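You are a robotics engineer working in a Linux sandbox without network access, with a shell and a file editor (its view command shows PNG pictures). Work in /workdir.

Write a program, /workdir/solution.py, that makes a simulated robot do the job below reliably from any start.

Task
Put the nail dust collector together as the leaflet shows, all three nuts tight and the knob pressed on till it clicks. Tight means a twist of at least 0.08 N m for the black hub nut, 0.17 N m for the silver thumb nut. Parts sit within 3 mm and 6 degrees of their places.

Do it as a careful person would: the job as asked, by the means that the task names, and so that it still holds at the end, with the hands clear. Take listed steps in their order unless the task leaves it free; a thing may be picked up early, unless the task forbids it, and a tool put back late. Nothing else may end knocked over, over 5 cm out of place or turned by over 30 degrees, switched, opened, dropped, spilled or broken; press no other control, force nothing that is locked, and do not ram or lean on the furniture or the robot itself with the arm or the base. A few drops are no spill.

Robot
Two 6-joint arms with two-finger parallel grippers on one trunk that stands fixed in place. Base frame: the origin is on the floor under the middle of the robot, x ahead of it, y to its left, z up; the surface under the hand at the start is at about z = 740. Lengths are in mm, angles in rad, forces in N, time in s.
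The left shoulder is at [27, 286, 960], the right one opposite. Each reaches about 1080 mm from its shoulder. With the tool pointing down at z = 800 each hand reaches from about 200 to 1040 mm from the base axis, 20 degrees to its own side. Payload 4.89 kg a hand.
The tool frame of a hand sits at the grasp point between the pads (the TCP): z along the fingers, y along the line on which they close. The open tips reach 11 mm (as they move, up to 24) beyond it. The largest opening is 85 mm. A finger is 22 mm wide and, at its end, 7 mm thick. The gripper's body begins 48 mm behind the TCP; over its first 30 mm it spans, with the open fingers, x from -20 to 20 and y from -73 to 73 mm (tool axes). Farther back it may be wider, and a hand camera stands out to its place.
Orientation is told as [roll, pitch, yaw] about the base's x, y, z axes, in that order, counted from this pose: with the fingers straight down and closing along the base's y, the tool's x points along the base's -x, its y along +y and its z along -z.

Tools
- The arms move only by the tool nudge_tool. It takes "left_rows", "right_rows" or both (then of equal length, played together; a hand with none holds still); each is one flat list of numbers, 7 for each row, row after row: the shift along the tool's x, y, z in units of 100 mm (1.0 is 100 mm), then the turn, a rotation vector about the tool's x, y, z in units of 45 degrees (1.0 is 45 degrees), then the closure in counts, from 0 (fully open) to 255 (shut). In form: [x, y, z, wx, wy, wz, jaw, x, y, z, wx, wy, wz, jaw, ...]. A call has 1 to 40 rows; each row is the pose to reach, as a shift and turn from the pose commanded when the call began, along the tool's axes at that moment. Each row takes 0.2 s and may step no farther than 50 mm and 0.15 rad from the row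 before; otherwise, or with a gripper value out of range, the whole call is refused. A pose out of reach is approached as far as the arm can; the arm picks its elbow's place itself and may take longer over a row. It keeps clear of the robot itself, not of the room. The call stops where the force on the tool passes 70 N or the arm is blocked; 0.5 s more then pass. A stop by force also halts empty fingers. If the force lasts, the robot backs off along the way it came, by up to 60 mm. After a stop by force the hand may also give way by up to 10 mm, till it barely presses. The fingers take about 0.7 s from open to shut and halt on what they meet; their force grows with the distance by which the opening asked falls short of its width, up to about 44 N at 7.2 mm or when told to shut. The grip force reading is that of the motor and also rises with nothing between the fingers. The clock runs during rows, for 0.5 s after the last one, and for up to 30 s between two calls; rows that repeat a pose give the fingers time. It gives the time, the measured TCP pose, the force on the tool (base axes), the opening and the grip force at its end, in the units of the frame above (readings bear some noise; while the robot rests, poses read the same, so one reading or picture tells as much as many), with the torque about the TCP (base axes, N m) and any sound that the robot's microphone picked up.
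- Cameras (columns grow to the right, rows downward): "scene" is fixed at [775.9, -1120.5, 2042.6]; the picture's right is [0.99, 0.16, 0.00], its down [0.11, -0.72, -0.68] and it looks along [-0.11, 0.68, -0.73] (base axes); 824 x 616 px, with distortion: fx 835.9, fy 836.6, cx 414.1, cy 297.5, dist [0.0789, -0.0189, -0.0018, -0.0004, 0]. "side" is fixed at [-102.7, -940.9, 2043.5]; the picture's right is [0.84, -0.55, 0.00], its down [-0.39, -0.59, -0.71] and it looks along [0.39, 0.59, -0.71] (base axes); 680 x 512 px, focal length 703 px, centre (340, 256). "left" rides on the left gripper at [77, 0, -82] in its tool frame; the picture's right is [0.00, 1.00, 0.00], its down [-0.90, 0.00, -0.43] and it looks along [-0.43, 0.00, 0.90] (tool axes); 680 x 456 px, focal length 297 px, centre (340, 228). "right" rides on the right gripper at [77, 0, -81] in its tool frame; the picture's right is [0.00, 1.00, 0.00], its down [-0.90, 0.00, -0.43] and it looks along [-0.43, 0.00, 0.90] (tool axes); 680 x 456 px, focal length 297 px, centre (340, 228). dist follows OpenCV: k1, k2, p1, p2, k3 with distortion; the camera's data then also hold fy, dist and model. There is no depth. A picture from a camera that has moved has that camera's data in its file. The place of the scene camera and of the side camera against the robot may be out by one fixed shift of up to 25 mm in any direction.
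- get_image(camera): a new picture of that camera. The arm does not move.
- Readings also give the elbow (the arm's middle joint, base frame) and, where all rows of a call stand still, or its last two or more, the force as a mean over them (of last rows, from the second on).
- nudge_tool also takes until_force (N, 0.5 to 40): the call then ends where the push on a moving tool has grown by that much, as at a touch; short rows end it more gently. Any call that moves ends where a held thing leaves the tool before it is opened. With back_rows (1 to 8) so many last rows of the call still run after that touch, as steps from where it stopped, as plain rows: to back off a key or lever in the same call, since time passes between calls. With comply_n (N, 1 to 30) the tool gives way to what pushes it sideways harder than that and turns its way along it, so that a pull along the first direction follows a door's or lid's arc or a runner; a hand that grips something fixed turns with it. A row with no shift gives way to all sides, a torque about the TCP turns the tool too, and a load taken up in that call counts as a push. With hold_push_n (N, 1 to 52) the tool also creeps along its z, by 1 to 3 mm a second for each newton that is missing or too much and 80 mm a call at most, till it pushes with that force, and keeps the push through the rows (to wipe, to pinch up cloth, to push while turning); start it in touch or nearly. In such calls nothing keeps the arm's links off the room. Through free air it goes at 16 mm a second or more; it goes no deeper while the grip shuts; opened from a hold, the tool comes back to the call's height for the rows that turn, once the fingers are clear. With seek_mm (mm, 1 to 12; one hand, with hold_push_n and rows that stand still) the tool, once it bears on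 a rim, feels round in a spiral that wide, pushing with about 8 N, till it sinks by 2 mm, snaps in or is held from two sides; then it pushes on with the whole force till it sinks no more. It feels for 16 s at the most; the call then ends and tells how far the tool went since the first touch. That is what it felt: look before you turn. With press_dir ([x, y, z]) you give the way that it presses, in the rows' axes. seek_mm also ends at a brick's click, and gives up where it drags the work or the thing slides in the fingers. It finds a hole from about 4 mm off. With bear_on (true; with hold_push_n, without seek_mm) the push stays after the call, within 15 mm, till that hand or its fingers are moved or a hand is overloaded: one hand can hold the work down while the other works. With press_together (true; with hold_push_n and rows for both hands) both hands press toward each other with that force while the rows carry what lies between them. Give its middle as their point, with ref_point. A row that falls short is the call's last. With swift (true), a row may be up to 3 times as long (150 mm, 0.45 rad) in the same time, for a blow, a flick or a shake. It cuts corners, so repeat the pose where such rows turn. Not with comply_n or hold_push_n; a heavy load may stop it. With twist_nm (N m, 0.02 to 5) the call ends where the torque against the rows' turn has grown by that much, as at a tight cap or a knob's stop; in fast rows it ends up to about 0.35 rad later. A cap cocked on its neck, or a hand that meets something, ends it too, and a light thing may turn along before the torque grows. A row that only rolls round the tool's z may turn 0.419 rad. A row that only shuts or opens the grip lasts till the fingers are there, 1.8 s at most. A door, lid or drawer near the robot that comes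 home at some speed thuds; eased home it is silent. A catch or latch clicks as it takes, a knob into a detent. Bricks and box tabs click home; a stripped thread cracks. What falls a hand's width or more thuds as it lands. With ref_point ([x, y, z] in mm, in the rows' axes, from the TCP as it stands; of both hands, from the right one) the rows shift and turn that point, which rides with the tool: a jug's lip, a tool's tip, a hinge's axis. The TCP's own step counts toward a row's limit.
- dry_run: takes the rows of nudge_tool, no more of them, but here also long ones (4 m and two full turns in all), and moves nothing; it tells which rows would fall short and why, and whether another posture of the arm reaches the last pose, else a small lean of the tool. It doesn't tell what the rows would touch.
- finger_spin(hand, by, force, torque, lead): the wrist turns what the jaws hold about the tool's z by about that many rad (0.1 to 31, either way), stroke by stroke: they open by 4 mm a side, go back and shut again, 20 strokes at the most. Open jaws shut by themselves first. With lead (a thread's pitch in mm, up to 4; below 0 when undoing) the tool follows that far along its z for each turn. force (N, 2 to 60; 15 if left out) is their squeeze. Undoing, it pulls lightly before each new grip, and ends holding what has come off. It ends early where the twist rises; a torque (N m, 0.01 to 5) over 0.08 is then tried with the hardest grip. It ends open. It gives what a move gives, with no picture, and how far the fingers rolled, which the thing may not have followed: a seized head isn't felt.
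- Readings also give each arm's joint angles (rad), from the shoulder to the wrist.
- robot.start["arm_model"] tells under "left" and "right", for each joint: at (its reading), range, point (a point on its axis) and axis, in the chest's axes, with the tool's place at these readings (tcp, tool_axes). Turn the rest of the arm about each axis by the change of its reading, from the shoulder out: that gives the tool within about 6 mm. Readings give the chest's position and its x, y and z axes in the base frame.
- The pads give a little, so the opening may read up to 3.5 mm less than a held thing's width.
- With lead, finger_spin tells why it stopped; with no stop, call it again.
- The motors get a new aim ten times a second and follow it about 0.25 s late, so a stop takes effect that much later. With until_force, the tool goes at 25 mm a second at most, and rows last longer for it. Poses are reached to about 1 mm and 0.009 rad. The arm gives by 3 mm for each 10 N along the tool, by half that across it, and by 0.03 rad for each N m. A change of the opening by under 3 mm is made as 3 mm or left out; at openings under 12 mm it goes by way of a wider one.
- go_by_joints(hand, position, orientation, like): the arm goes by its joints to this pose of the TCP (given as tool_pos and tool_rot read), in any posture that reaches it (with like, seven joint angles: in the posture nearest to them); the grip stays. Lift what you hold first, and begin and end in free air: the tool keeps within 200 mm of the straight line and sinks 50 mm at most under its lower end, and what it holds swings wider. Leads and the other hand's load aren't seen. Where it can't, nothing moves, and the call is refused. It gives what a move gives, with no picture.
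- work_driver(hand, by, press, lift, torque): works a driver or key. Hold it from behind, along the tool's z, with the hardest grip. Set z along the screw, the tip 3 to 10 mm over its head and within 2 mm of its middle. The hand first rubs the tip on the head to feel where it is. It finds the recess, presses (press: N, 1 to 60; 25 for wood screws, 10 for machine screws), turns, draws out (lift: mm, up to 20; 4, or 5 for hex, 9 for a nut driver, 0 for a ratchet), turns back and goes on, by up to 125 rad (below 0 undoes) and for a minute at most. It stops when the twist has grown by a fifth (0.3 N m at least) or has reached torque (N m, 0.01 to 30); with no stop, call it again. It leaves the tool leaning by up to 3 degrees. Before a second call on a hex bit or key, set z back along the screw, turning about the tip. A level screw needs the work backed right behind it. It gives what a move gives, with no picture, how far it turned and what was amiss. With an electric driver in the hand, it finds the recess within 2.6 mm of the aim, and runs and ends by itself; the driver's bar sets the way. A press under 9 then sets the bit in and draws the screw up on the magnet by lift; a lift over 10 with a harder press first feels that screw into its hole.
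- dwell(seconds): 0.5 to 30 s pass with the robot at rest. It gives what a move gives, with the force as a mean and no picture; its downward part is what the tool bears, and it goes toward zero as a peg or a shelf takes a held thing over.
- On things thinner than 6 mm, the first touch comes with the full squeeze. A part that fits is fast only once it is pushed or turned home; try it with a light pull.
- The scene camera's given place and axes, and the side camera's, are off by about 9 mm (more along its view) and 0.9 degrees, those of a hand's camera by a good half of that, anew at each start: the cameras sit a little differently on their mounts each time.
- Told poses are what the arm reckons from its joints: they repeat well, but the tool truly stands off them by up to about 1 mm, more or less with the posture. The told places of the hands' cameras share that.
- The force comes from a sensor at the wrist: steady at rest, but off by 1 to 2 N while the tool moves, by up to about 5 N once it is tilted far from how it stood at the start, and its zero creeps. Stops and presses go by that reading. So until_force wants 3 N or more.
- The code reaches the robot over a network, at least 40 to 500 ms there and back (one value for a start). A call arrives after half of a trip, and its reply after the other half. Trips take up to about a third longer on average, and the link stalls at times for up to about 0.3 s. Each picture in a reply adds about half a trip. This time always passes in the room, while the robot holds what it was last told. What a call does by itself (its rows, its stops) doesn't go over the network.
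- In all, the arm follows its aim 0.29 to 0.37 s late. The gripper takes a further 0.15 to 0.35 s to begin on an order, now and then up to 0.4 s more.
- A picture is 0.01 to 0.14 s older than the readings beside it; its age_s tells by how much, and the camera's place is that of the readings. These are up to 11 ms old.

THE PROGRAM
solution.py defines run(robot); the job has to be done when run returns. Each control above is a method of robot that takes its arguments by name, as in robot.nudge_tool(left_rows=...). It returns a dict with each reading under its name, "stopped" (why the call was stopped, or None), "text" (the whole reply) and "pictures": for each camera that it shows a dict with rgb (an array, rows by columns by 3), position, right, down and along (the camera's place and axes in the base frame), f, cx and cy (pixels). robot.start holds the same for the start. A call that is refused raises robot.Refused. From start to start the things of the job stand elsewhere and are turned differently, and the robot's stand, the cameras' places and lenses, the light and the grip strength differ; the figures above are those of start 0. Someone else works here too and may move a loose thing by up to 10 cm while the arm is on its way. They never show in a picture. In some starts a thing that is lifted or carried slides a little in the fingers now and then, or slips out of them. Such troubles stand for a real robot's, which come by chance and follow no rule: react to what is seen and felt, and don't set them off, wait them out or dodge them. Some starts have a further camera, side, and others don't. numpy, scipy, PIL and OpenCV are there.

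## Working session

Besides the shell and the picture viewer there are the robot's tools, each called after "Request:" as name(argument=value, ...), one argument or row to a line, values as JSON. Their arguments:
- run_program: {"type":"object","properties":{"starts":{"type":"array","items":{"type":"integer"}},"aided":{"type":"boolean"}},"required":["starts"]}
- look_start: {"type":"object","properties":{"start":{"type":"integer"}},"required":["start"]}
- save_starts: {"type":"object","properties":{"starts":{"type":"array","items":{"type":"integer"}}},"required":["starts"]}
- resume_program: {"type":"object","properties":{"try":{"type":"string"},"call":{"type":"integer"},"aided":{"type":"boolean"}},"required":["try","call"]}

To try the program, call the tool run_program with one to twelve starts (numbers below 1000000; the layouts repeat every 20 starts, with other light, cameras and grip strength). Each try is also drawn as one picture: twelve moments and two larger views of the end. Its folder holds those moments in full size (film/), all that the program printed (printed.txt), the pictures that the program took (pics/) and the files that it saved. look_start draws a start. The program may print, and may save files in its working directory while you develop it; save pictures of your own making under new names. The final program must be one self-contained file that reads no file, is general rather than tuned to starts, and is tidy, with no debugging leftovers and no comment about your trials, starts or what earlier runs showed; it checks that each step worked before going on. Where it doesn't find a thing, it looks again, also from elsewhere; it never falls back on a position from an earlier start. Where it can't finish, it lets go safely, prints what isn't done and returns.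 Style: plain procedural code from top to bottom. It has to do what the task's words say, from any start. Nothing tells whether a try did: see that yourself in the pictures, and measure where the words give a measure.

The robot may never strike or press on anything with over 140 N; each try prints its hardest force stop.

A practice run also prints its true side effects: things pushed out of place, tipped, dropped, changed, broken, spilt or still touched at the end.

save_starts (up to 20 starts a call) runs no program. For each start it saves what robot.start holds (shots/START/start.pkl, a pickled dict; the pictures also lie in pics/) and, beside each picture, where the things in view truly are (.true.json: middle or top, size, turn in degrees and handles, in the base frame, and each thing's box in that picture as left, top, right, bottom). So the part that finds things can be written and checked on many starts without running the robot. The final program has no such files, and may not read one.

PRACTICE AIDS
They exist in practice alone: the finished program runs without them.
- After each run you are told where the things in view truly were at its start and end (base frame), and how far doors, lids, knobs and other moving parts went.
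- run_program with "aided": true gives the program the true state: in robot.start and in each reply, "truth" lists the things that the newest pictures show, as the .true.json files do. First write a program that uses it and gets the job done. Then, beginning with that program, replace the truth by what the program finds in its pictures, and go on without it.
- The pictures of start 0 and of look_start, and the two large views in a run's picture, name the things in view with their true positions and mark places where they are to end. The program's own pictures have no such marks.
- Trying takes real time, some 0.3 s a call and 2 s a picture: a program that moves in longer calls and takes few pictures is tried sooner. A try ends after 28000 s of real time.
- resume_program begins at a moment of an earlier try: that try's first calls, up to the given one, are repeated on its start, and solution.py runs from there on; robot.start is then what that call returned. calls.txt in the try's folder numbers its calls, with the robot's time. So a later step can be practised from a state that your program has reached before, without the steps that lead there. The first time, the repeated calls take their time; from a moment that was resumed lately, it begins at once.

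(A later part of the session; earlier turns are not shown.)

```bash
cd /workdir; cat > dev/a_core.py <<'E'
"""Puts the nail dust collector together in the order of its leaflet.

Poses are 4 x 4 matrices in the base frame (mm).  A part's frame has its origin in the middle
of its underside; the housing's lies under the middle of the fan well, x along the two studs.
"""
from types import SimpleNamespace as Record

import cv2
import numpy as np
from scipy.spatial.transform import Rotation

UP = np.array([0.0, 0.0, 1.0])
TOOL_DOWN = np.diag([-1.0, 1.0, -1.0])
CAMERA_AXES = np.array([[0.0, -0.90283, -0.43], [1.0, 0.0, 0.0], [0.0, -0.43, 0.90283]])
CAMERA_PLACE = np.array([77.05, 0.0, -81.7])
OPEN = 86.0
SHUT = 0.0

job = Record()
arms = {}


class Trouble(Exception):
    """A step that could not be done."""


# ---------------------------------------------------------------- poses

def pose(place=(0, 0, 0), axes=None):
    result = np.eye(4)
    result[:3, 3] = place
    if axes is not None:
        result[:3, :3] = axes
    return result


def turn(vector):
    return Rotation.from_rotvec(vector).as_matrix()


def turn_of(axes):
    return Rotation.from_matrix(axes[:3, :3]).as_rotvec()


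def flat(place, yaw=0.0):
    return pose(place, turn(UP * yaw))


def inverse(frame):
    return pose(-frame[:3, 3] @ frame[:3, :3], frame[:3, :3].T)


def apply(frame, points):
    return np.asarray(points, float) @ frame[:3, :3].T + frame[:3, 3]


def shifted(frame, by):
    return pose(frame[:3, 3] + by, frame[:3, :3])


def at_height(frame, z):
    return shifted(frame, UP * (z - frame[2, 3]))


def wrap(angle, period=2 * np.pi):
    return (angle + period / 2) % period - period / 2


def yaw_of(frame):
    """Heading of a part or of a tool, taken from its y axis."""
    return np.arctan2(-frame[0, 1], frame[1, 1])


def tilt_of(frame):
    return np.arccos(min(1.0, frame[2, 2]))


def tool_axes(yaw, pitch=0.0):
    return turn(UP * yaw) @ turn([0, pitch, 0]) @ TOOL_DOWN


def leaning(axis):
    """The smallest turn that takes straight up to this axis."""
    side = np.cross(UP, axis)
    size = np.linalg.norm(side)
    return turn((side / size if size > 1e-9 else np.array([1.0, 0, 0])) * np.arctan2(size, axis[2]))


# ---------------------------------------------------------------- the arms

def send(control, **arguments):
    """Makes a call and keeps its readings."""
    job.reply = getattr(job.robot, control)(**arguments)
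    return job.reply


def reading(hand, name):
    return np.array(job.reply[f"{hand}_{name}"], float)


def told_pose(hand):
    return pose(reading(hand, "tool_pos"), Rotation.from_euler("xyz", reading(hand, "tool_rot")).as_matrix() @ TOOL_DOWN)


def tool_pose(hand):
    """The tool's pose, in the frame that this hand's camera measures in."""
    return shifted(told_pose(hand), arms[hand].bias)


def counts(gap):
    return float(np.clip(round((86.5 - gap) / 0.34), 0, 255)) if gap < OPEN else 0.0


def tip_depth(gap):
    """How far the finger tips reach beyond the TCP at this opening."""
    return np.sqrt(57.15 ** 2 - (gap / 2 - 5.8) ** 2) - 33.5


def between(start, goal, share):
    """A pose on the way; the heading never passes through the wrist's stop at half a turn."""
    yaw0, yaw1 = yaw_of(start), yaw_of(goal)
    rest0, rest1 = turn(-UP * yaw0) @ start[:3, :3], turn(-UP * yaw1) @ goal[:3, :3]
    axes = turn(UP * (yaw0 + share * (yaw1 - yaw0))) @ turn(share * turn_of(rest1 @ rest0.T)) @ rest0
    return pose(start[:3, 3] + share * (goal[:3, 3] - start[:3, 3]), axes)


def leg(start, goal, step, angle_step):
    middle = between(start, goal, 0.5)
    angle = sum(np.linalg.norm(turn_of(inverse(a) @ b)) for a, b in ((start, middle), (middle, goal)))
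    count = int(max(1, np.ceil(np.linalg.norm(goal[:3, 3] - start[:3, 3]) / step), np.ceil(angle / angle_step)))
    return [between(start, goal, (i + 1) / count) for i in range(count)]


def play(hand, poses, **options):
    """Runs poses as rows, in as many calls as they need.  Tells why it stopped, if it did."""
    arm = arms[hand]
    while poses:
        rows, start = [], inverse(arm.aim)
        while poses and len(rows) < 40 * 7 and (not rows or np.linalg.norm(rows[-4:-1]) < 3.2):
            arm.aim, poses = poses[0], poses[1:]
            step = start @ arm.aim
            rows += [*(step[:3, 3] / 100), *(turn_of(step) / (np.pi / 4)), counts(arm.gap)]
        reply = send("nudge_tool", **{f"{hand}_rows": [round(float(x), 6) for x in rows]}, **options)
        if reply["stopped"] or "hold_push_n" in options:
            arm.aim = tool_pose(hand)
            return reply["stopped"]
    return None


def move(hand, *goals, gap=None, step=45.0, rest=0, **options):
    """Takes the tool through these poses."""
    arm = arms[hand]
    if gap is not None:
        arm.gap = gap
    poses = [arm.aim]
    for goal in goals:
        poses += leg(poses[-1], goal, step, 0.135)
    return play(hand, poses[1:] + poses[-1:] * rest, **options)


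def set_gap(hand, gap):
    move(hand, arms[hand].aim, gap=gap)
    return float(reading(hand, "finger_gap"))


# ---------------------------------------------------------------- pictures

def make_view(hand, shot, gap):
    left, _, right = np.linalg.svd(np.array([shot["right"], shot["down"], shot["along"]], float).T)
    rgb = np.asarray(shot["rgb"], np.float32)
    smooth = cv2.GaussianBlur(rgb, (0, 0), 0.7)
    view = Record(hand=hand, told=pose(shot["position"], left @ right), rgb=smooth, gap=gap, focal=shot["f"],
                  centre=np.array([shot["cx"], shot["cy"]]) - 0.5, field=None)
    view.covered = cover(view, [apply(view_tool(view), hull) for hull in gripper_hulls(gap)])
    return view


def look(hand):
    shot = job.robot.get_image(camera=hand)["pictures"][hand]
    return make_view(hand, shot, float(reading(hand, "finger_gap")))


def view_camera(view):
    return view.told @ arms[view.hand].mount


def view_tool(view):
    return view.told @ inverse(pose(arms[view.hand].camera_place, CAMERA_AXES))


def project(view, points):
    local = apply(inverse(view_camera(view)), points)
    return local[..., :2] / np.maximum(local[..., 2:], 1.0) * view.focal + view.centre


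def box_corners(x0, x1, y0, y1, z0, z1):
    return np.array([(x, y, z) for x in (x0, x1) for y in (y0, y1) for z in (z0, z1)], float)


def gripper_hulls(gap):
    """Convex pieces of the gripper in the tool frame."""
    half, tip = gap / 2, tip_depth(gap)
    finger = [box_corners(-11, 11, half, half + 7.5, tip - 38, tip),
              box_corners(-8, 8, half, half + 14, tip - 45, tip - 6),
              np.vstack([box_corners(-15, 15, half - 1, half + 33, tip - 56, tip - 40), box_corners(-20, 20, 5, 66, -75, -62)])]
    return finger + [hull * [1, -1, 1] for hull in finger] + [box_corners(-20, 20, -35, 35, -75, -48)]


def cover(view, hulls, margin=3):
    """The part of the picture that these convex bodies hide."""
    mask = np.zeros(view.rgb.shape[:2], np.uint8)
    for hull in hulls:
        outline = np.clip(project(view, hull), -5000, 5000).astype(np.int32)
        cv2.fillConvexPoly(mask, cv2.convexHull(outline), 1)
    return cv2.dilate(mask, np.ones((2 * margin + 1,) * 2, np.uint8)) > 0


def in_sight(view, pixels, covered=None):
    covered = view.covered if covered is None else covered
    limit = np.array(covered.shape[::-1]) - 4
    inside = ((pixels > 3) & (pixels < limit)).all(-1)
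    index = np.clip(pixels + 0.5, 0, limit).astype(int)
    return inside & ~covered[index[..., 1], index[..., 0]]


def sample(image, pixels):
    pixels = pixels.astype(np.float32)
    return cv2.remap(image, pixels[..., 0], pixels[..., 1], cv2.INTER_LINEAR, borderMode=cv2.BORDER_REPLICATE)


# ---------------------------------------------------------------- edge models
# An edge sample is a point, a tangent (anticlockwise from above) and a shade:
# 1 where the inside is the brighter side, -1 where it is the darker, 0 where that varies.

def line(a, b, spacing, shade=0, trim=2.0):
    a, b = np.array(a, float), np.array(b, float)
    length = np.linalg.norm(b - a)
    along = np.linspace(trim, length - trim, max(2, int(length / spacing)))[:, None]
    return np.c_[a + along * (b - a) / length, np.tile([*((b - a) / length), shade], (len(along), 1))]


def rectangle(x0, x1, y0, y1, z, spacing, shade=0, trim=3.0):
    corners = [(x0, y0, z), (x1, y0, z), (x1, y1, z), (x0, y1, z)]
    return np.vstack([line(corners[i - 1], corners[i], spacing, shade, trim) for i in range(4)])


def square(half, z, spacing, shade=0):
    return rectangle(-half, half, -half, half, z, spacing, shade)


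def circle(radius, z, count, shade=0, x=0.0, y=0.0):
    angle = np.arange(count) * 2 * np.pi / count
    zero = np.zeros(count)
    return np.c_[x + radius * np.cos(angle), y + radius * np.sin(angle), zero + z, -np.sin(angle), np.cos(angle), zero, zero + shade]


def flanks(radius, z0, z1, eye, spacing, shade=0, x=0.0, y=0.0):
    """The two lines at which an upright cylinder turns away from the eye."""
    bearing = np.arctan2(eye[1] - y, eye[0] - x)
    distance = np.hypot(eye[0] - x, eye[1] - y)
    if distance < 1.5 * radius:
        return np.zeros((0, 7))
    spread = np.arccos(radius / distance)
    a, b = [(x + radius * np.cos(t), y + radius * np.sin(t)) for t in (bearing + spread, bearing - spread)]
    return np.vstack([line((*a, z0), (*a, z1), spacing, shade, 1.0), line((*b, z1), (*b, z0), spacing, shade, 1.0)])


def faces_eye(edges, eye):
    towards = eye - edges[:, :3]
    return towards[:, 0] * edges[:, 4] - towards[:, 1] * edges[:, 3] > 0


def near(edges, eye):
    return edges[faces_eye(edges, eye)]


def far(edges, eye):
    return edges[~faces_eye(edges, eye)]


def unhidden(edges, eye, boxes):
    """Drops the samples that lie behind one of the boxes."""
    ray = eye - edges[:, :3]
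    ray[np.abs(ray) < 1e-9] = 1e-9
    keep = np.ones(len(edges), bool)
    for box in boxes:
        low, high = (np.array(box[0::2]) + 0.5 - edges[:, :3]) / ray, (np.array(box[1::2]) - 0.5 - edges[:, :3]) / ray
        keep &= np.maximum(low, high).min(1) < np.maximum(np.minimum(low, high).max(1), 0)
    return edges[keep]


def behind_disc(edges, eye, radius, z):
    share = (z - edges[:, 2]) / (eye[2] - edges[:, 2])
    crossing = edges[:, :2] + share[:, None] * (eye[:2] - edges[:, :2])
    return (share > 1e-6) & (share < 1) & (np.hypot(*crossing.T) < radius)


RIM = 53.0
OUTLINE = (-94.3, 94.3, -125.5, 71.1)
WELL = 60.5
WELL_FLOOR = 8.0
RECESS = (-85.3, 36.8, -118.5, -77.1)
RECESS_FLOOR = 47.0
STUD_X = 78.7
STUD_TOP = 88.0
STEM = (66.5, -98.0)
STEM_TOP = 63.0
WALLS = [(OUTLINE[0], -WELL, -70, OUTLINE[3], 0, RIM), (WELL, OUTLINE[1], -70, OUTLINE[3], 0, RIM),
         (*OUTLINE[:2], WELL, OUTLINE[3], 0, RIM), (*OUTLINE[:2], RECESS[3], -WELL, 0, RIM)]


def housing_edges(eye):
    edges = [rectangle(*OUTLINE, RIM, 7, 1, 5), square(WELL, RIM, 7, -1), rectangle(*RECESS, RIM, 7, -1)]
    if "motor" not in job.fitted:
        edges += [far(square(26.2, 13, 4, -1), eye), near(square(26.2, 8.5, 4, -1), eye),
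                  near(square(20.8, 13, 4, 1), eye), far(square(20.8, 8.3, 4, 1), eye)]
    for x in (-STUD_X, STUD_X):
        edges.append(flanks(3, RIM + 1, STUD_TOP - 12, eye, 3, -1, x))
    edges = unhidden(np.vstack(edges), eye, WALLS)
    return unhidden(edges, eye, [box for name in job.fitted for box in FITTED_BULK.get(name, [])])


FITTED_BULK = {"filter": [(-93, 93, -68, 68, 40, 74)], "grille": [(-93, 93, -68, 68, 40, 77)],
               "knob": [(52, 81, -112, -84, RIM, 73)], "pad": [(-86, 38, -119, -76, 40, 81)]}


def motor_edges(eye):
    edges = np.vstack([square(19.85, 13.8, 2.5), near(square(20, 0.3, 4), eye), flanks(3, 15, 40, eye, 2)])
    return edges


def fan_edges(eye):
    return np.vstack([circle(14.5, 16, 36), circle(3.15, 16, 20, -1)])


def nut_edges(eye, radius, height, shade):
    """A knurled head with a hole, on a narrower collar."""
    top = circle(radius - 0.9, height, 40)
    lower, collar = circle(radius - 0.2, 4.2, 30, shade), circle(8.1, 0, 24, shade)
    sides = [flanks(radius - 0.2, 4, height - 1, eye, 1.5, shade)]
    if eye[2] > height:
        collar = near(collar, eye)
        rim = circle(radius - 0.3, height - 0.6, 40, shade)
        edges = [near(top, eye), far(rim, eye), circle(3.15, height, 20, -1), near(lower, eye),
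                 collar[~behind_disc(collar, eye, radius + 0.3, 4.2)]]
    elif eye[2] < 0:
        edges = [near(top, eye), circle(3.15, 0, 20, -1), collar, lower[~behind_disc(lower, eye, 8.4, 0)]]
    else:
        edges = [near(top, eye), near(lower, eye), near(collar, eye)]
    return np.vstack(edges + sides)


def hub_nut_edges(eye):
    return nut_edges(eye, 11.0, 13.0, -1)


def thumb_nut_edges(eye):
    return nut_edges(eye, 12.4, 14.0, 0)


def knob_edges(eye):
    top, bottom = circle(12.1, 17, 40), circle(13.1, 0.2, 40)
    rim = circle(12.8, 16.5, 40)
    if eye[2] > 17:
        return np.vstack([near(top, eye), far(rim, eye), near(bottom, eye), flanks(13.2, 0, 16, eye, 1.5)])
    return np.vstack([near(top, eye), bottom if eye[2] < 0 else near(bottom, eye), flanks(13.2, 0, 16, eye, 1.5)])


def filter_edges(eye):
    return np.vstack([far(rectangle(-92, 92, -67, 67, 20, 5, -1), eye), near(rectangle(-92, 92, -67, 67, 0, 7, -1), eye),
                      near(rectangle(-92, 92, -67, 67, 20, 7), eye),
                      rectangle(6, 64.7, -61, 61, 20, 6), rectangle(-64.7, -6, -61, 61, 20, 6),
                      circle(3.7, 20, 16, -1, -STUD_X), circle(3.7, 20, 16, -1, STUD_X)])


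def grille_edges(eye):
    return np.vstack([rectangle(-92, 92, -67, 67, 2.5, 4), rectangle(-5, 5, -18, 18, 18, 3, 0, 1.5),
                      circle(3.7, 2.5, 16, 0, -STUD_X), circle(3.7, 2.5, 16, 0, STUD_X)])


PAD_ROUND = 8.0


def pad_edges(eye):
    """The black base, and the outline of the cushion, whose edges are rounded."""
    cushion = rectangle(-59.5 + PAD_ROUND, 59.5 - PAD_ROUND, -19.5 + PAD_ROUND, 19.5 - PAD_ROUND, 33 - PAD_ROUND, 3, 0, 1.0)
    cushion = far(cushion, eye)
    normal = np.cross(cushion[:, 3:6], eye - cushion[:, :3])
    cushion[:, :3] += PAD_ROUND * normal / np.linalg.norm(normal, axis=1)[:, None]
    return np.vstack([cushion, near(rectangle(-59.5, 59.5, -19.5, 19.5, 0, 4, -1), eye)])


# ---------------------------------------------------------------- fitting models to pictures

def seen_edges(model, frame, view, hide=None):
    """The model's samples in sight: base-frame points, pixels, outward normals and shades."""
    edges = model(apply(inverse(frame), view_camera(view)[:3, 3]))
    points = apply(frame, edges[:, :3])
    pixels = project(view, points)
    tangent = project(view, apply(frame, edges[:, :3] + 0.1 * edges[:, 3:6])) - pixels
    normals = np.c_[-tangent[:, 1], tangent[:, 0]] / (np.linalg.norm(tangent, axis=1)[:, None] + 1e-12)
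    keep = in_sight(view, pixels, None if hide is None else view.covered | hide)
    return points[keep], pixels[keep], normals[keep], edges[keep, 6]


def find_edges(view, pixels, normals, shades, span):
    """Offset along its normal, and contrast, of the best edge near each pixel."""
    offsets = np.arange(-span - 1, span + 1.01, 0.5)
    across = pixels[:, None] + offsets[None, :, None] * normals[:, None]
    along = np.c_[normals[:, 1], -normals[:, 0]][:, None]
    profile = sum(sample(view.rgb, across + k * along) for k in (-1, 0, 1)) / 3
    change = profile[:, 2:] - profile[:, :-2]
    contrast = np.linalg.norm(change, axis=2) * (change.sum(2) * shades[:, None] <= 0)
    before, middle, after = contrast[:, :-2], contrast[:, 1:-1], contrast[:, 2:]
    merit = np.sqrt(middle) * ((middle >= before) & (middle > after)) * np.exp(-0.7 * (offsets[2:-2] / span) ** 2)
    pick = np.arange(len(pixels)), merit.argmax(1)
    fraction = 0.25 * (before[pick] - after[pick]) / np.minimum(before[pick] - 2 * middle[pick] + after[pick], -1e-6)
    return offsets[2:-2][pick[1]] + np.clip(fraction, -0.5, 0.5), middle[pick] * (merit[pick] > 0)


def fit(model, guess, views, loose, spans=(4, 3, 2, 1.5, 1.5), hide=None, mount=False):
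    """Moves a model onto the edges in the views.

    loose: how far the guess may be out along x, y, z (mm) and about them (rad).  With mount, the
    camera's seat on its hand is solved for as well.  Gives the pose and the share of edges found.
    """
    arm = arms[views[0].hand]
    frame, support = guess.copy(), 0.0
    stiffness = 1 / np.r_[loose, [8.0] * 3, [0.02] * 3][:12 if mount else 6]
    for span in spans:
        slopes, offsets, weights = [], [], []
        for view in views:
            points, pixels, normals, shades = seen_edges(model, frame, view, hide)
            if len(points) < 4:
                continue
            offset, contrast = find_edges(view, pixels, normals, shades, span)
            camera = view_camera(view)
            local = apply(inverse(camera), points)
            slope = np.c_[normals, -np.sum(normals * local[:, :2], 1) / local[:, 2]] * view.focal / local[:, 2:]
            outer = slope @ camera[:3, :3].T
            slopes.append(np.c_[outer, np.cross(points - frame[:3, 3], outer), -slope, np.cross(slope, local)][:, :len(stiffness)])
            offsets.append(offset)
            weights.append(np.clip((contrast - 2.5) / 8, 0, 1))
        if sum(map(len, offsets)) < 12:
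            return guess.copy(), 0.0
        slopes, offsets, weights = np.vstack(slopes), np.concatenate(offsets), np.concatenate(weights)
        drift = np.r_[frame[:3, 3] - guess[:3, 3], turn_of(frame[:3, :3] @ guess[:3, :3].T), arm.mount[:3, 3], turn_of(arm.mount)]
        change = np.zeros(len(stiffness))
        for scale in (span / 2, span / 3, span / 4, span / 4):
            robust = weights / (1 + ((offsets - slopes @ change) / scale) ** 2)
            change = np.linalg.solve(slopes.T @ (slopes * robust[:, None]) + np.diag(stiffness ** 2),
                                     slopes.T @ (robust * offsets) - stiffness ** 2 * drift[:len(stiffness)])
        frame = pose(frame[:3, 3] + change[:3], turn(change[3:6]) @ frame[:3, :3])
        if mount:
            arm.mount = arm.mount @ pose(change[6:9], turn(change[9:]))
        support = float(np.mean((np.abs(offsets - slopes @ change) < 0.9) * np.minimum(1, 3 * weights)))
    return frame, support
E
cat > dev/z_log.py <<'E'


# ---- dev logging
import pickle, time, os, traceback
np.set_printoptions(precision=2, suppress=True, linewidth=220)
DEV = Record(n=0, views=0, log=[], t0=time.time())
def show(T):
    return f"{T[:3,3]} yaw {np.degrees(yaw_of(T)):.1f} tilt {np.degrees(np.arccos(min(1,abs(T[2,2])))):.1f}"
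_send = send
def send(control, **arguments):
    r = _send(control, **arguments); DEV.n += 1
    hands = [h for h in ('left', 'right') if h + '_rows' in arguments or arguments.get('hand') == h] or [getattr(DEV, 'hand', 'right')]
    DEV.hand = h = hands[-1]
    opts = {k: (v if not k.endswith('_rows') else f'{len(v)//7}r') for k, v in arguments.items()}
    known = ('clock', 'left_', 'right_', 'left joints', 'right joints', 'chest ')
    extra = [l for l in r['text'].split('\n') if not l.startswith(known)]
    T = tool_pose(h); e = T[:3, 3] - arms[h].aim[:3, 3]; w = turn_of(T[:3, :3] @ arms[h].aim[:3, :3].T) * 1000
    print(f"  #{DEV.n} t{r['clock']} {control[:5]} {opts} p{T[:3,3]} e{e} w{np.round(w).astype(int)} F{r[h+'_ft_force']} M{r[h+'_wrist_torque']} g{r[h+'_finger_gap']}/{r[h+'_finger_force']}", *extra, flush=True)
    DEV.log.append((DEV.n, control, arguments, {k: v for k, v in r.items() if k not in ('pictures',)}))
    return r
_make_view = make_view
def make_view(hand, shot, gap):
    v = _make_view(hand, shot, gap); DEV.n += 1; v.n = DEV.n
    ok, jpg = cv2.imencode('.png', np.asarray(shot['rgb'])[:, :, ::-1])
    pickle.dump(dict(hand=hand, shot=dict(shot, rgb=jpg), gap=gap, arms={h: dict(vars(a)) for h, a in arms.items()}, fitted=list(job.fitted), truth=getattr(DEV, 'truth', None)), open(f'v{DEV.n:03d}.pkl', 'wb'))
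    print(f"  #{DEV.n} look {hand} tool {show(view_tool(v))}", flush=True)
    return v
E
cat > dev/exp1.py <<'E'

def truth(name, k=0):
    t = [x for x in DEV.things if x['name'] == name][k]
    return flat([*t['centre'][:2], t['foot_top_z'][0]], np.radians(t['yaw']))
def aimed(target, distance, yaw, pitch):
    axes = tool_axes(yaw, pitch)
    return pose(np.array(target) - axes @ (CAMERA_AXES[:, 2] * distance + CAMERA_PLACE), axes)
FLAT = (5, 5, 3, 1e-3, 1e-3, .1)
def calibrate(hand, guess):
    arm = arms[hand]; views = []; A = []; b = []
    mid = apply(guess, [0, -27, 50])
    s = 1 if hand == 'right' else -1
    for yaw, pitch, d in [(0, -0.3, 220), (-1.2*s, 0.1, 210), (0.3*s, 0.4, 190), (1.7*s, 0.1, 210)]:
        move(hand, aimed(mid, d, yaw, pitch), rest=1); v = look(hand); views.append(v)
        T = told_pose(hand); A.append(np.c_[T[:3, :3], np.eye(3)]); b.append(v.told[:3, 3] - T[:3, 3] - T[:3, :3] @ CAMERA_PLACE)
    x = np.linalg.lstsq(np.vstack(A + [np.diag([.05] * 3 + [.3] * 3)]), np.concatenate(b + [np.zeros(6)]), rcond=None)[0]
    arm.camera_place = CAMERA_PLACE + x[:3]; arm.bias = x[3:]; arm.aim = shifted(arm.aim, arm.bias)
    H, s = fit(housing_edges, guess, views, FLAT, (14, 12, 10, 8, 6, 4, 3, 2, 1.5, 1.5), mount=True)
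    print('calib', hand, x, show(H), s, arm.mount[:3, 3], turn_of(arm.mount) * 1000)
    arm.housing = H
def pick(hand, model, guess, height, width, depth, yaw, opening, squeeze=SHUT):
    top = apply(guess, [0, 0, height])
    move(hand, at_height(arms[hand].aim, max(arms[hand].aim[2, 3], 870)), at_height(aimed(top, 160, yaw, 0.3), 870), aimed(top, 160, yaw, 0.3), gap=OPEN); v1 = look(hand)
    move(hand, pose(top + UP * 55, tool_axes(yaw))); v2 = look(hand)
    T, s = fit(model, guess, [v1, v2], FLAT, (6, 4, 3, 2, 1.5, 1.5)); print('PART', show(T), s)
    if model in (motor_edges, filter_edges, grille_edges, pad_edges): yaw = yaw + wrap(yaw_of(T) - yaw, np.pi / 2)
    G = pose(apply(T, [0, 0, height - depth + tip_depth(width)]), tool_axes(yaw))
    move(hand, shifted(G, UP * 25), gap=opening)
    move(hand, G, step=12, rest=1)
    g = set_gap(hand, squeeze); held = inverse(tool_pose(hand)) @ T
    move(hand, shifted(arms[hand].aim, UP * 15), step=8)
    move(hand, at_height(arms[hand].aim, 880)); v = look(hand)
    P, s = fit(model, view_tool(v) @ held, [v], (1, 1, 1, .03, .03, .03)); h2 = inverse(view_tool(v)) @ P
    print('HELD', held[:3, 3], '->', h2[:3, 3], turn_of(h2[:3, :3] @ held[:3, :3].T) * 1000, s)
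    return held, h2
def place(hand, model, held, local, travel, period, hold_yaw=None, push=10):
    arm = arms[hand]
    T = arm.housing @ pose(local); G = T @ inverse(held)
    d = wrap(yaw_of(G) - (yaw_of(arm.aim) if hold_yaw is None else hold_yaw), period) if period else 0
    want = (yaw_of(arm.aim) if hold_yaw is None else hold_yaw) + d
    T = T @ flat([0, 0, 0], want - yaw_of(G)); G = T @ inverse(held)
    move(hand, at_height(G, 890), shifted(G, UP * (travel + 15)), rest=1); v = look(hand)
    H, s = fit(housing_edges, arm.housing, [v], (3, 3, .2, 1e-3, 1e-3, .05)); print('HOUSING', show(H), s)
    move(hand, shifted(G, UP * (travel + 3)), rest=1); v = look(hand)
    err = (G[:3, 3] - view_tool(v)[:3, 3]) * [1, 1, 0]; print('err', err)
    G = shifted(G, err)
    stop = move(hand, shifted(G, -UP * 1.5), step=2, until_force=5)
    left = tool_pose(hand)[2, 3] - G[2, 3]; print('LEFT', left, stop); look(hand)
    if left > 2 or push > 10:
        move(hand, arm.aim, rest=2, hold_push_n=push, seek_mm=4)
        left = tool_pose(hand)[2, 3] - G[2, 3]; print('LEFT', left); look(hand)
    return T
def release(hand, gap, model, T):
    arms[hand].aim = tool_pose(hand)
    set_gap(hand, gap); move(hand, shifted(arms[hand].aim, UP * 20), step=10); move(hand, shifted(arms[hand].aim, UP * 50), gap=OPEN, rest=2); v = look(hand)
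    P, s = fit(model, T, [v], (2, 2, 2, .03, .03, .03)); print('SEATED', show(inverse(arms[hand].housing) @ P), s)
    H, s = fit(housing_edges, arms[hand].housing, [v], (3, 3, .2, 1e-3, 1e-3, .05)); print('HOUSING', show(H), s)
def run(robot):
    job.robot = robot; job.reply = robot.start; job.fitted = []; DEV.things = robot.start['truth']
    print('can read workdir', os.path.exists('/workdir/dev/G.pkl'), os.getcwd(), os.cpu_count())
    for h in ('left', 'right'):
        arms[h] = Record(bias=np.zeros(3), gap=OPEN, mount=np.eye(4), camera_place=CAMERA_PLACE); arms[h].aim = tool_pose(h)
    try:
        move('left', pose([480, 420, 1000], tool_axes(0)))
        h = 'right'; arm = arms[h]
        calibrate(h, truth('collector housing') @ pose([0, 27.2, 0]))
        g = truth('fan motor'); held, h2 = pick(h, motor_edges, g, 14, 40, 8, wrap(yaw_of(g), np.pi / 2), 52)
        T = place(h, motor_edges, held, [0, 0, 8], 6, np.pi / 2); job.fitted.append('motor'); release(h, 48, motor_edges, T)
        held, h2 = pick(h, fan_edges, truth('fan wheel'), 16, 30, 5, 0, 40)
        T = place(h, fan_edges, held, [0, 0, 22], 27, 0); job.fitted.append('fan'); release(h, 38, fan_edges, T)
        held, h2 = pick(h, hub_nut_edges, truth('black hub nut'), 13, 22, 8, 0, 34)
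        T = place(h, hub_nut_edges, held, [0, 0, 46], 3, 0, push=10.1)
        r = send('finger_spin', hand=h, by=12.6, lead=1.0, torque=0.11); print(r['text'])
        arm.aim = tool_pose(h); arm.gap = float(reading(h, 'finger_gap')); v = look(h)
        P, s = fit(hub_nut_edges, T, [v], (.3, .3, 3, .03, .03, .03), (8, 6, 4, 3, 2, 1.5)); print('NUT', show(inverse(arm.housing) @ P), s)
    except Exception:
        traceback.print_exc()
    pickle.dump(DEV.log, open('log.pkl', 'wb')); print('real', time.time() - DEV.t0)
E
cat dev/a_core.py dev/z_log.py dev/exp1.py > solution.py; python3 -c "import solution"
```

```text
(no output)
```

Request:
run_program(
  starts=[0,2,3],
  aided=true,
)

```text
start 0: the program ran to its end; ended at 178 s after 69 calls; force stops 0; side effects: none; picture: runs/005_start0/film.png
truly, at the start (base frame, mm): collector housing middle [646.0, 42.0, 784.0], turned -84.0 degrees; fan motor middle [527.0, -129.0, 768.0], turned -153.0 degrees; fan wheel middle [650.0, -150.0, 756.0], turned -90.0 degrees; pleated filter middle [722.0, 328.0, 758.0], turned -92.0 degrees; grille middle [566.0, 333.0, 757.0], turned -92.0 degrees; wrist pad middle [733.0, -165.0, 764.0], turned -90.0 degrees; black hub nut middle [528.0, -233.0, 754.0], turned 29.0 degrees; silver thumb nut middle [617.0, -274.0, 755.0], turned 148.0 degrees; silver thumb nut middle [653.0, -354.0, 747.0], turned 109.0 degrees; speed knob middle [561.0, -282.0, 756.0], turned -86.0 degrees; parts board middle [630.0, -185.0, 744.0], turned -90.0 degrees; parts board middle [644.0, 331.0, 744.0], turned -92.0 degrees; dust collector leaflet middle [924.0, 179.0, 873.0], turned -91.0 degrees
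truly, at the end (base frame, mm): collector housing middle [646.0, 43.0, 784.0], turned -84.0 degrees; fan motor middle [673.0, 46.0, 768.0], turned -175.0 degrees; fan wheel middle [673.0, 46.0, 770.0], turned -92.0 degrees; pleated filter middle [722.0, 328.0, 758.0], turned -92.0 degrees; grille middle [566.0, 333.0, 757.0], turned -92.0 degrees; wrist pad middle [733.0, -165.0, 764.0], turned -90.0 degrees; black hub nut middle [673.0, 46.0, 789.0], turned 29.0 degrees; silver thumb nut middle [617.0, -274.0, 755.0], turned 148.0 degrees; silver thumb nut middle [653.0, -354.0, 747.0], turned 109.0 degrees; speed knob middle [561.0, -282.0, 756.0], turned -87.0 degrees; parts board middle [630.0, -185.0, 744.0], turned -90.0 degrees; dust collector leaflet middle [924.0, 179.0, 873.0], turned -91.0 degrees; parts board middle [644.0, 331.0, 744.0], turned -92.0 degrees; purple towel middle [668.0, 564.0, 763.0], its own corners [[590.0, 628.0, 743.0], [662.0, 511.0, 742.0], [779.0, 507.0, 743.0], [634.0, 646.0, 751.0]], 25% lying open
.25 -0.05] w[-2 -5  0] F[-0.3, 0.4, -0.7] M[-0.05, -0.03, -0.01] g22.0/43.8
  #59 look right tool [ 529.02 -232.61  880.75] yaw -0.1 tilt 0.4
HELD [-0.07 -0.19 28.79] -> [-0.25  0.05 29.5 ] [ 1.07 17.42 -0.04] 0.9649122953414917
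  #60 t101.8 nudge {'right_rows': '10r'} p[673.54  45.33 833.15] e[-0.4   0.07  0.08] w[1 0 0] F[0.3, 0.1, 0.2] M[0.0, 0.05, 0.02] g22.0/43.7
  #61 look right tool [673.89  45.08 833.52] yaw -0.1 tilt 0.4
HOUSING [673.71  44.85 740.88] yaw -83.9 tilt 0.0 0.9720279574394226
  #62 t104.0 nudge {'right_rows': '2r'} p[673.54  45.23 821.15] e[-0.4  -0.03  0.08] w[1 0 0] F[-0.3, 0.4, 0.1] M[-0.04, -0.04, 0.02] g22.0/43.9
  #63 look right tool [674.    45.1  821.33] yaw -0.1 tilt 0.4
err [-0.06  0.16 -0.  ]
  #64 t106.6 nudge {'right_rows': '4r', 'until_force': 5} p[673.54  45.23 813.95] e[-0.34 -0.2   0.38] w[1 0 0] F[-0.1, 0.4, -0.8] M[-0.05, -0.01, 0.02] g22.0/43.7
LEFT -1.1249750234577505 None
  #65 look right tool [674.01  44.99 813.84] yaw -0.1 tilt 0.4
  #66 t125.1 nudge {'right_rows': '3r', 'hold_push_n': 10.1, 'seek_mm': 4} p[673.14  46.33 813.25] e[-0.74  0.9  -0.32] w[ 4 -2 -7] F[0.9, 2.3, 7.8] M[-0.01, 0.07, 0.01] g22.0/43.9 the right tool went since the first touch: [-0.5, 0.9, -0.3]
LEFT -1.8249750234576823
  #67 look right tool [673.54  45.64 813.66] yaw -0.5 tilt 0.5
  #68 t177.5 finge {'hand': 'right', 'by': 12.6, 'lead': 1.0, 'torque': 0.11} p[673.74  46.83 812.95] e[ 0.6  0.5 -0.3] w[-12   6 -30] F[0.2, -0.7, -0.8] M[0.12, 0.03, 0.02] g32.8/0.0 fingers rolled: 12.601 strokes: 6
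clock: 177.5
left_tool_pos: [479.4, 420.0, 1000.4]
left_tool_rot: [0.0, 0.0, 0.0]
left_ft_force: [-0.2, 0.2, 0.5]
left_mean force: [-0.1, 0.28, 0.53]
left_wrist_torque: [-0.02, -0.03, -0.01]
left_finger_gap: 85.3
left_finger_force: 0.0
left_joint angles: [-0.325, -0.166, 0.0, 2.093, 1.927, 1.571, -0.325]
left_elbow: [-4.1, 391.0, 1378.9]
right_tool_pos: [673.1, 46.3, 812.9]
right_tool_rot: [-0.01, -0.001, -0.037]
right_ft_force: [0.2, -0.7, -0.8]
right_mean force: [0.12, -0.43, -0.85]
right_wrist_torque: [0.12, 0.03, 0.02]
right_finger_gap: 32.8
right_finger_force: 0.0
right_joint angles: [0.478, 0.84, 0.0, 1.234, 2.068, 1.581, 0.515]
right_elbow: [337.9, -268.2, 1244.1]
chest position: [0.1, 0.0, 960.1]
chest axes: [[1.0, 0.0, 0.0], [0.0, 1.0, 0.0], [0.0, 0.0, 1.0]]
fingers rolled: 12.601
strokes: 6
  #69 look right tool [674.06  46.69 812.8 ] yaw -2.1 tilt 0.7
NUT [-0.55  0.11 42.15] yaw 112.9 tilt 3.8 0.7156704664230347
real 584.5841617584229

start 2: the program ran to its end; ended at 140 s after 73 calls; force stops 0; side effects: dust hub nut is still touched; picture: runs/005_start2/film.png
truly, at the start (base frame, mm): collector housing middle [654.0, 105.0, 784.0], turned 163.0 degrees; fan motor middle [595.0, -73.0, 768.0], turned -90.0 degrees; fan wheel middle [700.0, -100.0, 756.0], turned -90.0 degrees; pleated filter middle [788.0, 345.0, 758.0], turned -90.0 degrees; grille middle [632.0, 345.0, 757.0], turned -90.0 degrees; wrist pad middle [783.0, -115.0, 764.0], turned -90.0 degrees; black hub nut middle [612.0, -124.0, 754.0], turned -29.0 degrees; silver thumb nut middle [671.0, -188.0, 755.0], turned 48.0 degrees; silver thumb nut middle [711.0, -303.0, 747.0], turned 159.0 degrees; speed knob middle [582.0, -186.0, 756.0], turned -166.0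 degrees; parts board middle [680.0, -135.0, 744.0], turned -90.0 degrees; parts board middle [710.0, 345.0, 744.0], turned -90.0 degrees
truly, at the end (base frame, mm): collector housing middle [652.0, 105.0, 784.0], turned 163.0 degrees; fan motor middle [614.0, 85.0, 774.0], turned -92.0 degrees; fan wheel middle [658.0, 83.0, 770.0], turned -88.0 degrees; pleated filter middle [788.0, 345.0, 758.0], turned -90.0 degrees; grille middle [632.0, 345.0, 757.0], turned -90.0 degrees; wrist pad middle [783.0, -115.0, 764.0], turned -90.0 degrees; black hub nut middle [643.0, 63.0, 777.0], turned -139.0 degrees; silver thumb nut middle [671.0, -188.0, 755.0], turned 48.0 degrees; silver thumb nut middle [711.0, -303.0, 747.0], turned 159.0 degrees; speed knob middle [582.0, -186.0, 756.0], turned -166.0 degrees; parts board middle [680.0, -135.0, 744.0], turned -90.0 degrees; parts board middle [710.0, 345.0, 744.0], turned -90.0 degrees; dust collector leaflet middle [980.0, 105.0, 873.0], turned -90.0 degrees; purple towel middle [718.0, 614.0, 763.0], its own corners [[640.0, 678.0, 743.0], [712.0, 561.0, 742.0], [829.0, 557.0, 743.0], [684.0, 696.0, 751.0]], 25% lying open
9287643433
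  #66 t107.8 nudge {'right_rows': '2r'} p[646.23  79.29 819.58] e[-1.01  0.83  0.82] w[-10  -3   5] F[-4.8, -1.1, 10.5] M[0.04, 0.15, 0.02] g21.8/43.0
  #67 look right tool [646.52  79.33 819.79] yaw 0.3 tilt 1.0
err [ 0.72 -0.87 -0.  ]
  #68 t109.1 nudge {'right_rows': '4r', 'until_force': 5} p[646.03  79.19 819.78] e[-1.93  1.6   8.52] w[-10  -3   5] F[0.1, -0.7, 0.3] M[0.09, 0.07, 0.0] g21.8/43.0 stopped in row 3 (right hand): the force on the tool changed by as much as was asked; the commanded pose now lies on the row's line, as far along as the tool got
LEFT 7.0191107110478015 stopped in row 3 (right hand): the force on the tool changed by as much as was asked; the commanded pose now lies on the row's line, as far along as the tool got
  #69 look right tool [646.24  79.39 820.01] yaw 0.3 tilt 1.0
  #70 t118.8 nudge {'right_rows': '3r', 'hold_push_n': 10.1, 'seek_mm': 4} p[641.73  71.89 814.38] e[-4.3 -7.3 -5.4] w[ 0  0 18] F[-0.3, -0.2, 2.4] M[-0.05, 0.07, 0.01] g21.8/42.7 the right tool went since the first touch: [-4.3, -7.7, -5.5] stopped in row 3 (right hand): it sank and bears again, or is held from two sides; the commanded pose is now the measured one
LEFT 1.6191107110478242
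  #71 look right tool [641.99  71.91 814.36] yaw 1.3 tilt 1.0
  #72 t139.9 finge {'hand': 'right', 'by': 12.6, 'lead': 1.0, 'torque': 0.11} p[642.13  71.79 811.28] e[ 0.4 -0.1 -3.1] w[  -8   12 1040] F[0.3, 0.8, 0.6] M[-0.1, 0.04, 0.0] g0.0/34.9 fingers rolled: 2.094 strokes: 2 stopped: the grip shut on nothing
clock: 139.9
left_tool_pos: [479.8, 419.7, 1000.2]
left_tool_rot: [0.0, 0.0, 0.0]
left_ft_force: [-0.1, 0.3, -0.2]
left_mean force: [-0.25, 0.27, -0.11]
left_wrist_torque: [-0.05, -0.02, 0.01]
left_finger_gap: 85.0
left_finger_force: 0.0
left_joint angles: [-0.325, -0.164, 0.0, 2.093, 1.929, 1.571, -0.325]
left_elbow: [-4.0, 391.0, 1378.9]
right_tool_pos: [642.6, 72.3, 810.4]
right_tool_rot: [-0.018, 0.009, 1.063]
right_ft_force: [0.3, 0.8, 0.6]
right_mean force: [0.47, 0.82, 1.09]
right_wrist_torque: [-0.1, 0.04, 0.0]
right_finger_gap: 0.0
right_finger_force: 34.9
right_joint angles: [0.531, 0.826, 0.0, 1.271, 2.098, 1.59, -0.532]
right_elbow: [326.1, -256.0, 1248.0]
chest position: [-0.0, 0.0, 960.0]
chest axes: [[1.0, 0.0, 0.0], [0.0, 1.0, 0.0], [0.0, 0.0, 1.0]]
fingers rolled: 2.094
strokes: 2
stopped: the grip shut on nothing
  #73 look right tool [642.58  72.11 811.31] yaw 60.9 tilt 1.1
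NUT [ 0.  0. 46.] yaw 167.0 tilt 0.0 0.0
real 494.56947660446167

start 3: the program ran to its end; ended at 157 s after 69 calls; force stops 0; side effects: none; picture: runs/005_start3/film.png
truly, at the start (base frame, mm): collector housing middle [670.0, -4.0, 784.0], turned 4.0 degrees; fan motor middle [597.0, -184.0, 768.0], turned 101.0 degrees; fan wheel middle [700.0, -200.0, 756.0], turned -90.0 degrees; pleated filter middle [787.0, 269.0, 758.0], turned -89.0 degrees; grille middle [623.0, 286.0, 757.0], turned -100.0 degrees; wrist pad middle [783.0, -215.0, 764.0], turned -90.0 degrees; black hub nut middle [595.0, -240.0, 754.0], turned 90.0 degrees; silver thumb nut middle [660.0, -327.0, 755.0], turned -141.0 degrees; silver thumb nut middle [697.0, -387.0, 747.0], turned -138.0 degrees; speed knob middle [582.0, -285.0, 756.0], turned 96.0 degrees; parts board middle [709.0, 268.0, 744.0], turned -89.0 degrees; parts board middle [680.0, -235.0, 744.0], turned -90.0 degrees; dust collector leaflet middle [983.0, 1.0, 873.0], turned -90.0 degrees
truly, at the end (base frame, mm): collector housing middle [669.0, -6.0, 784.0], turned 4.0 degrees; fan motor middle [667.0, 21.0, 768.0], turned 93.0 degrees; fan wheel middle [667.0, 20.0, 770.0], turned -92.0 degrees; pleated filter middle [787.0, 269.0, 758.0], turned -89.0 degrees; grille middle [623.0, 286.0, 757.0], turned -100.0 degrees; wrist pad middle [783.0, -215.0, 764.0], turned -90.0 degrees; black hub nut middle [667.0, 21.0, 789.0], turned 90.0 degrees; silver thumb nut middle [660.0, -327.0, 755.0], turned -141.0 degrees; silver thumb nut middle [697.0, -387.0, 747.0], turned -138.0 degrees; speed knob middle [582.0, -285.0, 756.0], turned 96.0 degrees; parts board middle [709.0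, 268.0, 744.0], turned -89.0 degrees; parts board middle [680.0, -235.0, 744.0], turned -90.0 degrees; dust collector leaflet middle [983.0, 1.0, 873.0], turned -90.0 degrees; purple towel middle [718.0, 514.0, 763.0], its own corners [[640.0, 578.0, 743.0], [712.0, 461.0, 742.0], [829.0, 457.0, 743.0], [683.0, 596.0, 751.0]], 25% lying open
3
HOUSING [668.04  23.4  740.71] yaw 3.8 tilt 0.0 0.9111199975013733
  #62 t93.2 nudge {'right_rows': '2r'} p[667.74  24.24 820.4 ] e[-0.5  -0.04 -0.44] w[ 0  0 -2] F[0.0, 0.5, -0.1] M[-0.08, -0.01, 0.03] g22.1/45.6
  #63 look right tool [667.95  24.56 820.76] yaw 0.0 tilt 0.2
err [ 0.28 -0.28 -0.  ]
  #64 t95.5 nudge {'right_rows': '4r', 'until_force': 5} p[667.84  24.04 817.5 ] e[-0.68  0.04  4.16] w[ 0  1 -2] F[-0.1, 0.1, 0.5] M[-0.06, 0.01, 0.03] g22.1/46.4 stopped in row 4 (right hand): the force on the tool changed by as much as was asked; the commanded pose now lies on the row's line, as far along as the tool got
LEFT 2.6630130139960784 stopped in row 4 (right hand): the force on the tool changed by as much as was asked; the commanded pose now lies on the row's line, as far along as the tool got
  #65 look right tool [668.18  24.57 817.39] yaw 0.0 tilt 0.3
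  #66 t104.0 nudge {'right_rows': '3r', 'hold_push_n': 10.1, 'seek_mm': 4} p[667.74  21.34 813.9 ] e[-0.1 -2.7 -3.6] w[9 2 2] F[0.3, -1.7, 0.0] M[-0.18, 0.04, 0.0] g22.1/45.9 the right tool went since the first touch: [-0.3, -2.9, -3.4] stopped in row 3 (right hand): it sank and bears again, or is held from two sides; the commanded pose is now the measured one
LEFT -0.9369869860039444
  #67 look right tool [667.99  21.49 814.02] yaw 0.1 tilt 0.4
  #68 t156.0 finge {'hand': 'right', 'by': 12.6, 'lead': 1.0, 'torque': 0.11} p[667.24  20.94 814.  ] e[-0.5 -0.4  0.1] w[ 12  -2 -37] F[0.2, 0.6, 0.1] M[-0.1, 0.0, 0.0] g32.8/0.0 fingers rolled: 12.601 strokes: 6
clock: 156.0
left_tool_pos: [480.1, 419.6, 1000.4]
left_tool_rot: [-0.002, 0.0, 0.002]
left_ft_force: [0.2, -0.3, -0.3]
left_mean force: [0.12, -0.28, -0.29]
left_wrist_torque: [0.04, 0.06, 0.0]
left_finger_gap: 85.1
left_finger_force: 0.2
left_joint angles: [-0.325, -0.162, 0.0, 2.091, 1.929, 1.569, -0.323]
left_elbow: [-3.0, 390.8, 1379.0]
right_tool_pos: [667.4, 20.5, 814.1]
right_tool_rot: [0.019, -0.002, -0.037]
right_ft_force: [0.2, 0.6, 0.1]
right_mean force: [0.29, 0.52, -0.03]
right_wrist_torque: [-0.1, 0.0, 0.0]
right_finger_gap: 32.8
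right_finger_force: 0.0
right_joint angles: [0.443, 0.787, 0.0, 1.335, 2.133, 1.555, 0.478]
right_elbow: [329.1, -284.9, 1260.0]
chest position: [0.0, -0.1, 960.3]
chest axes: [[1.0, 0.0, 0.0], [0.0, 1.0, 0.0], [0.0, 0.0, 1.0]]
fingers rolled: 12.601
strokes: 6
  #69 look right tool [667.48  21.23 814.19] yaw -2.0 tilt 1.2
NUT [-0.1  -0.8  42.47] yaw 86.3 tilt 4.8 0.5733300447463989
real 497.6872606277466
```

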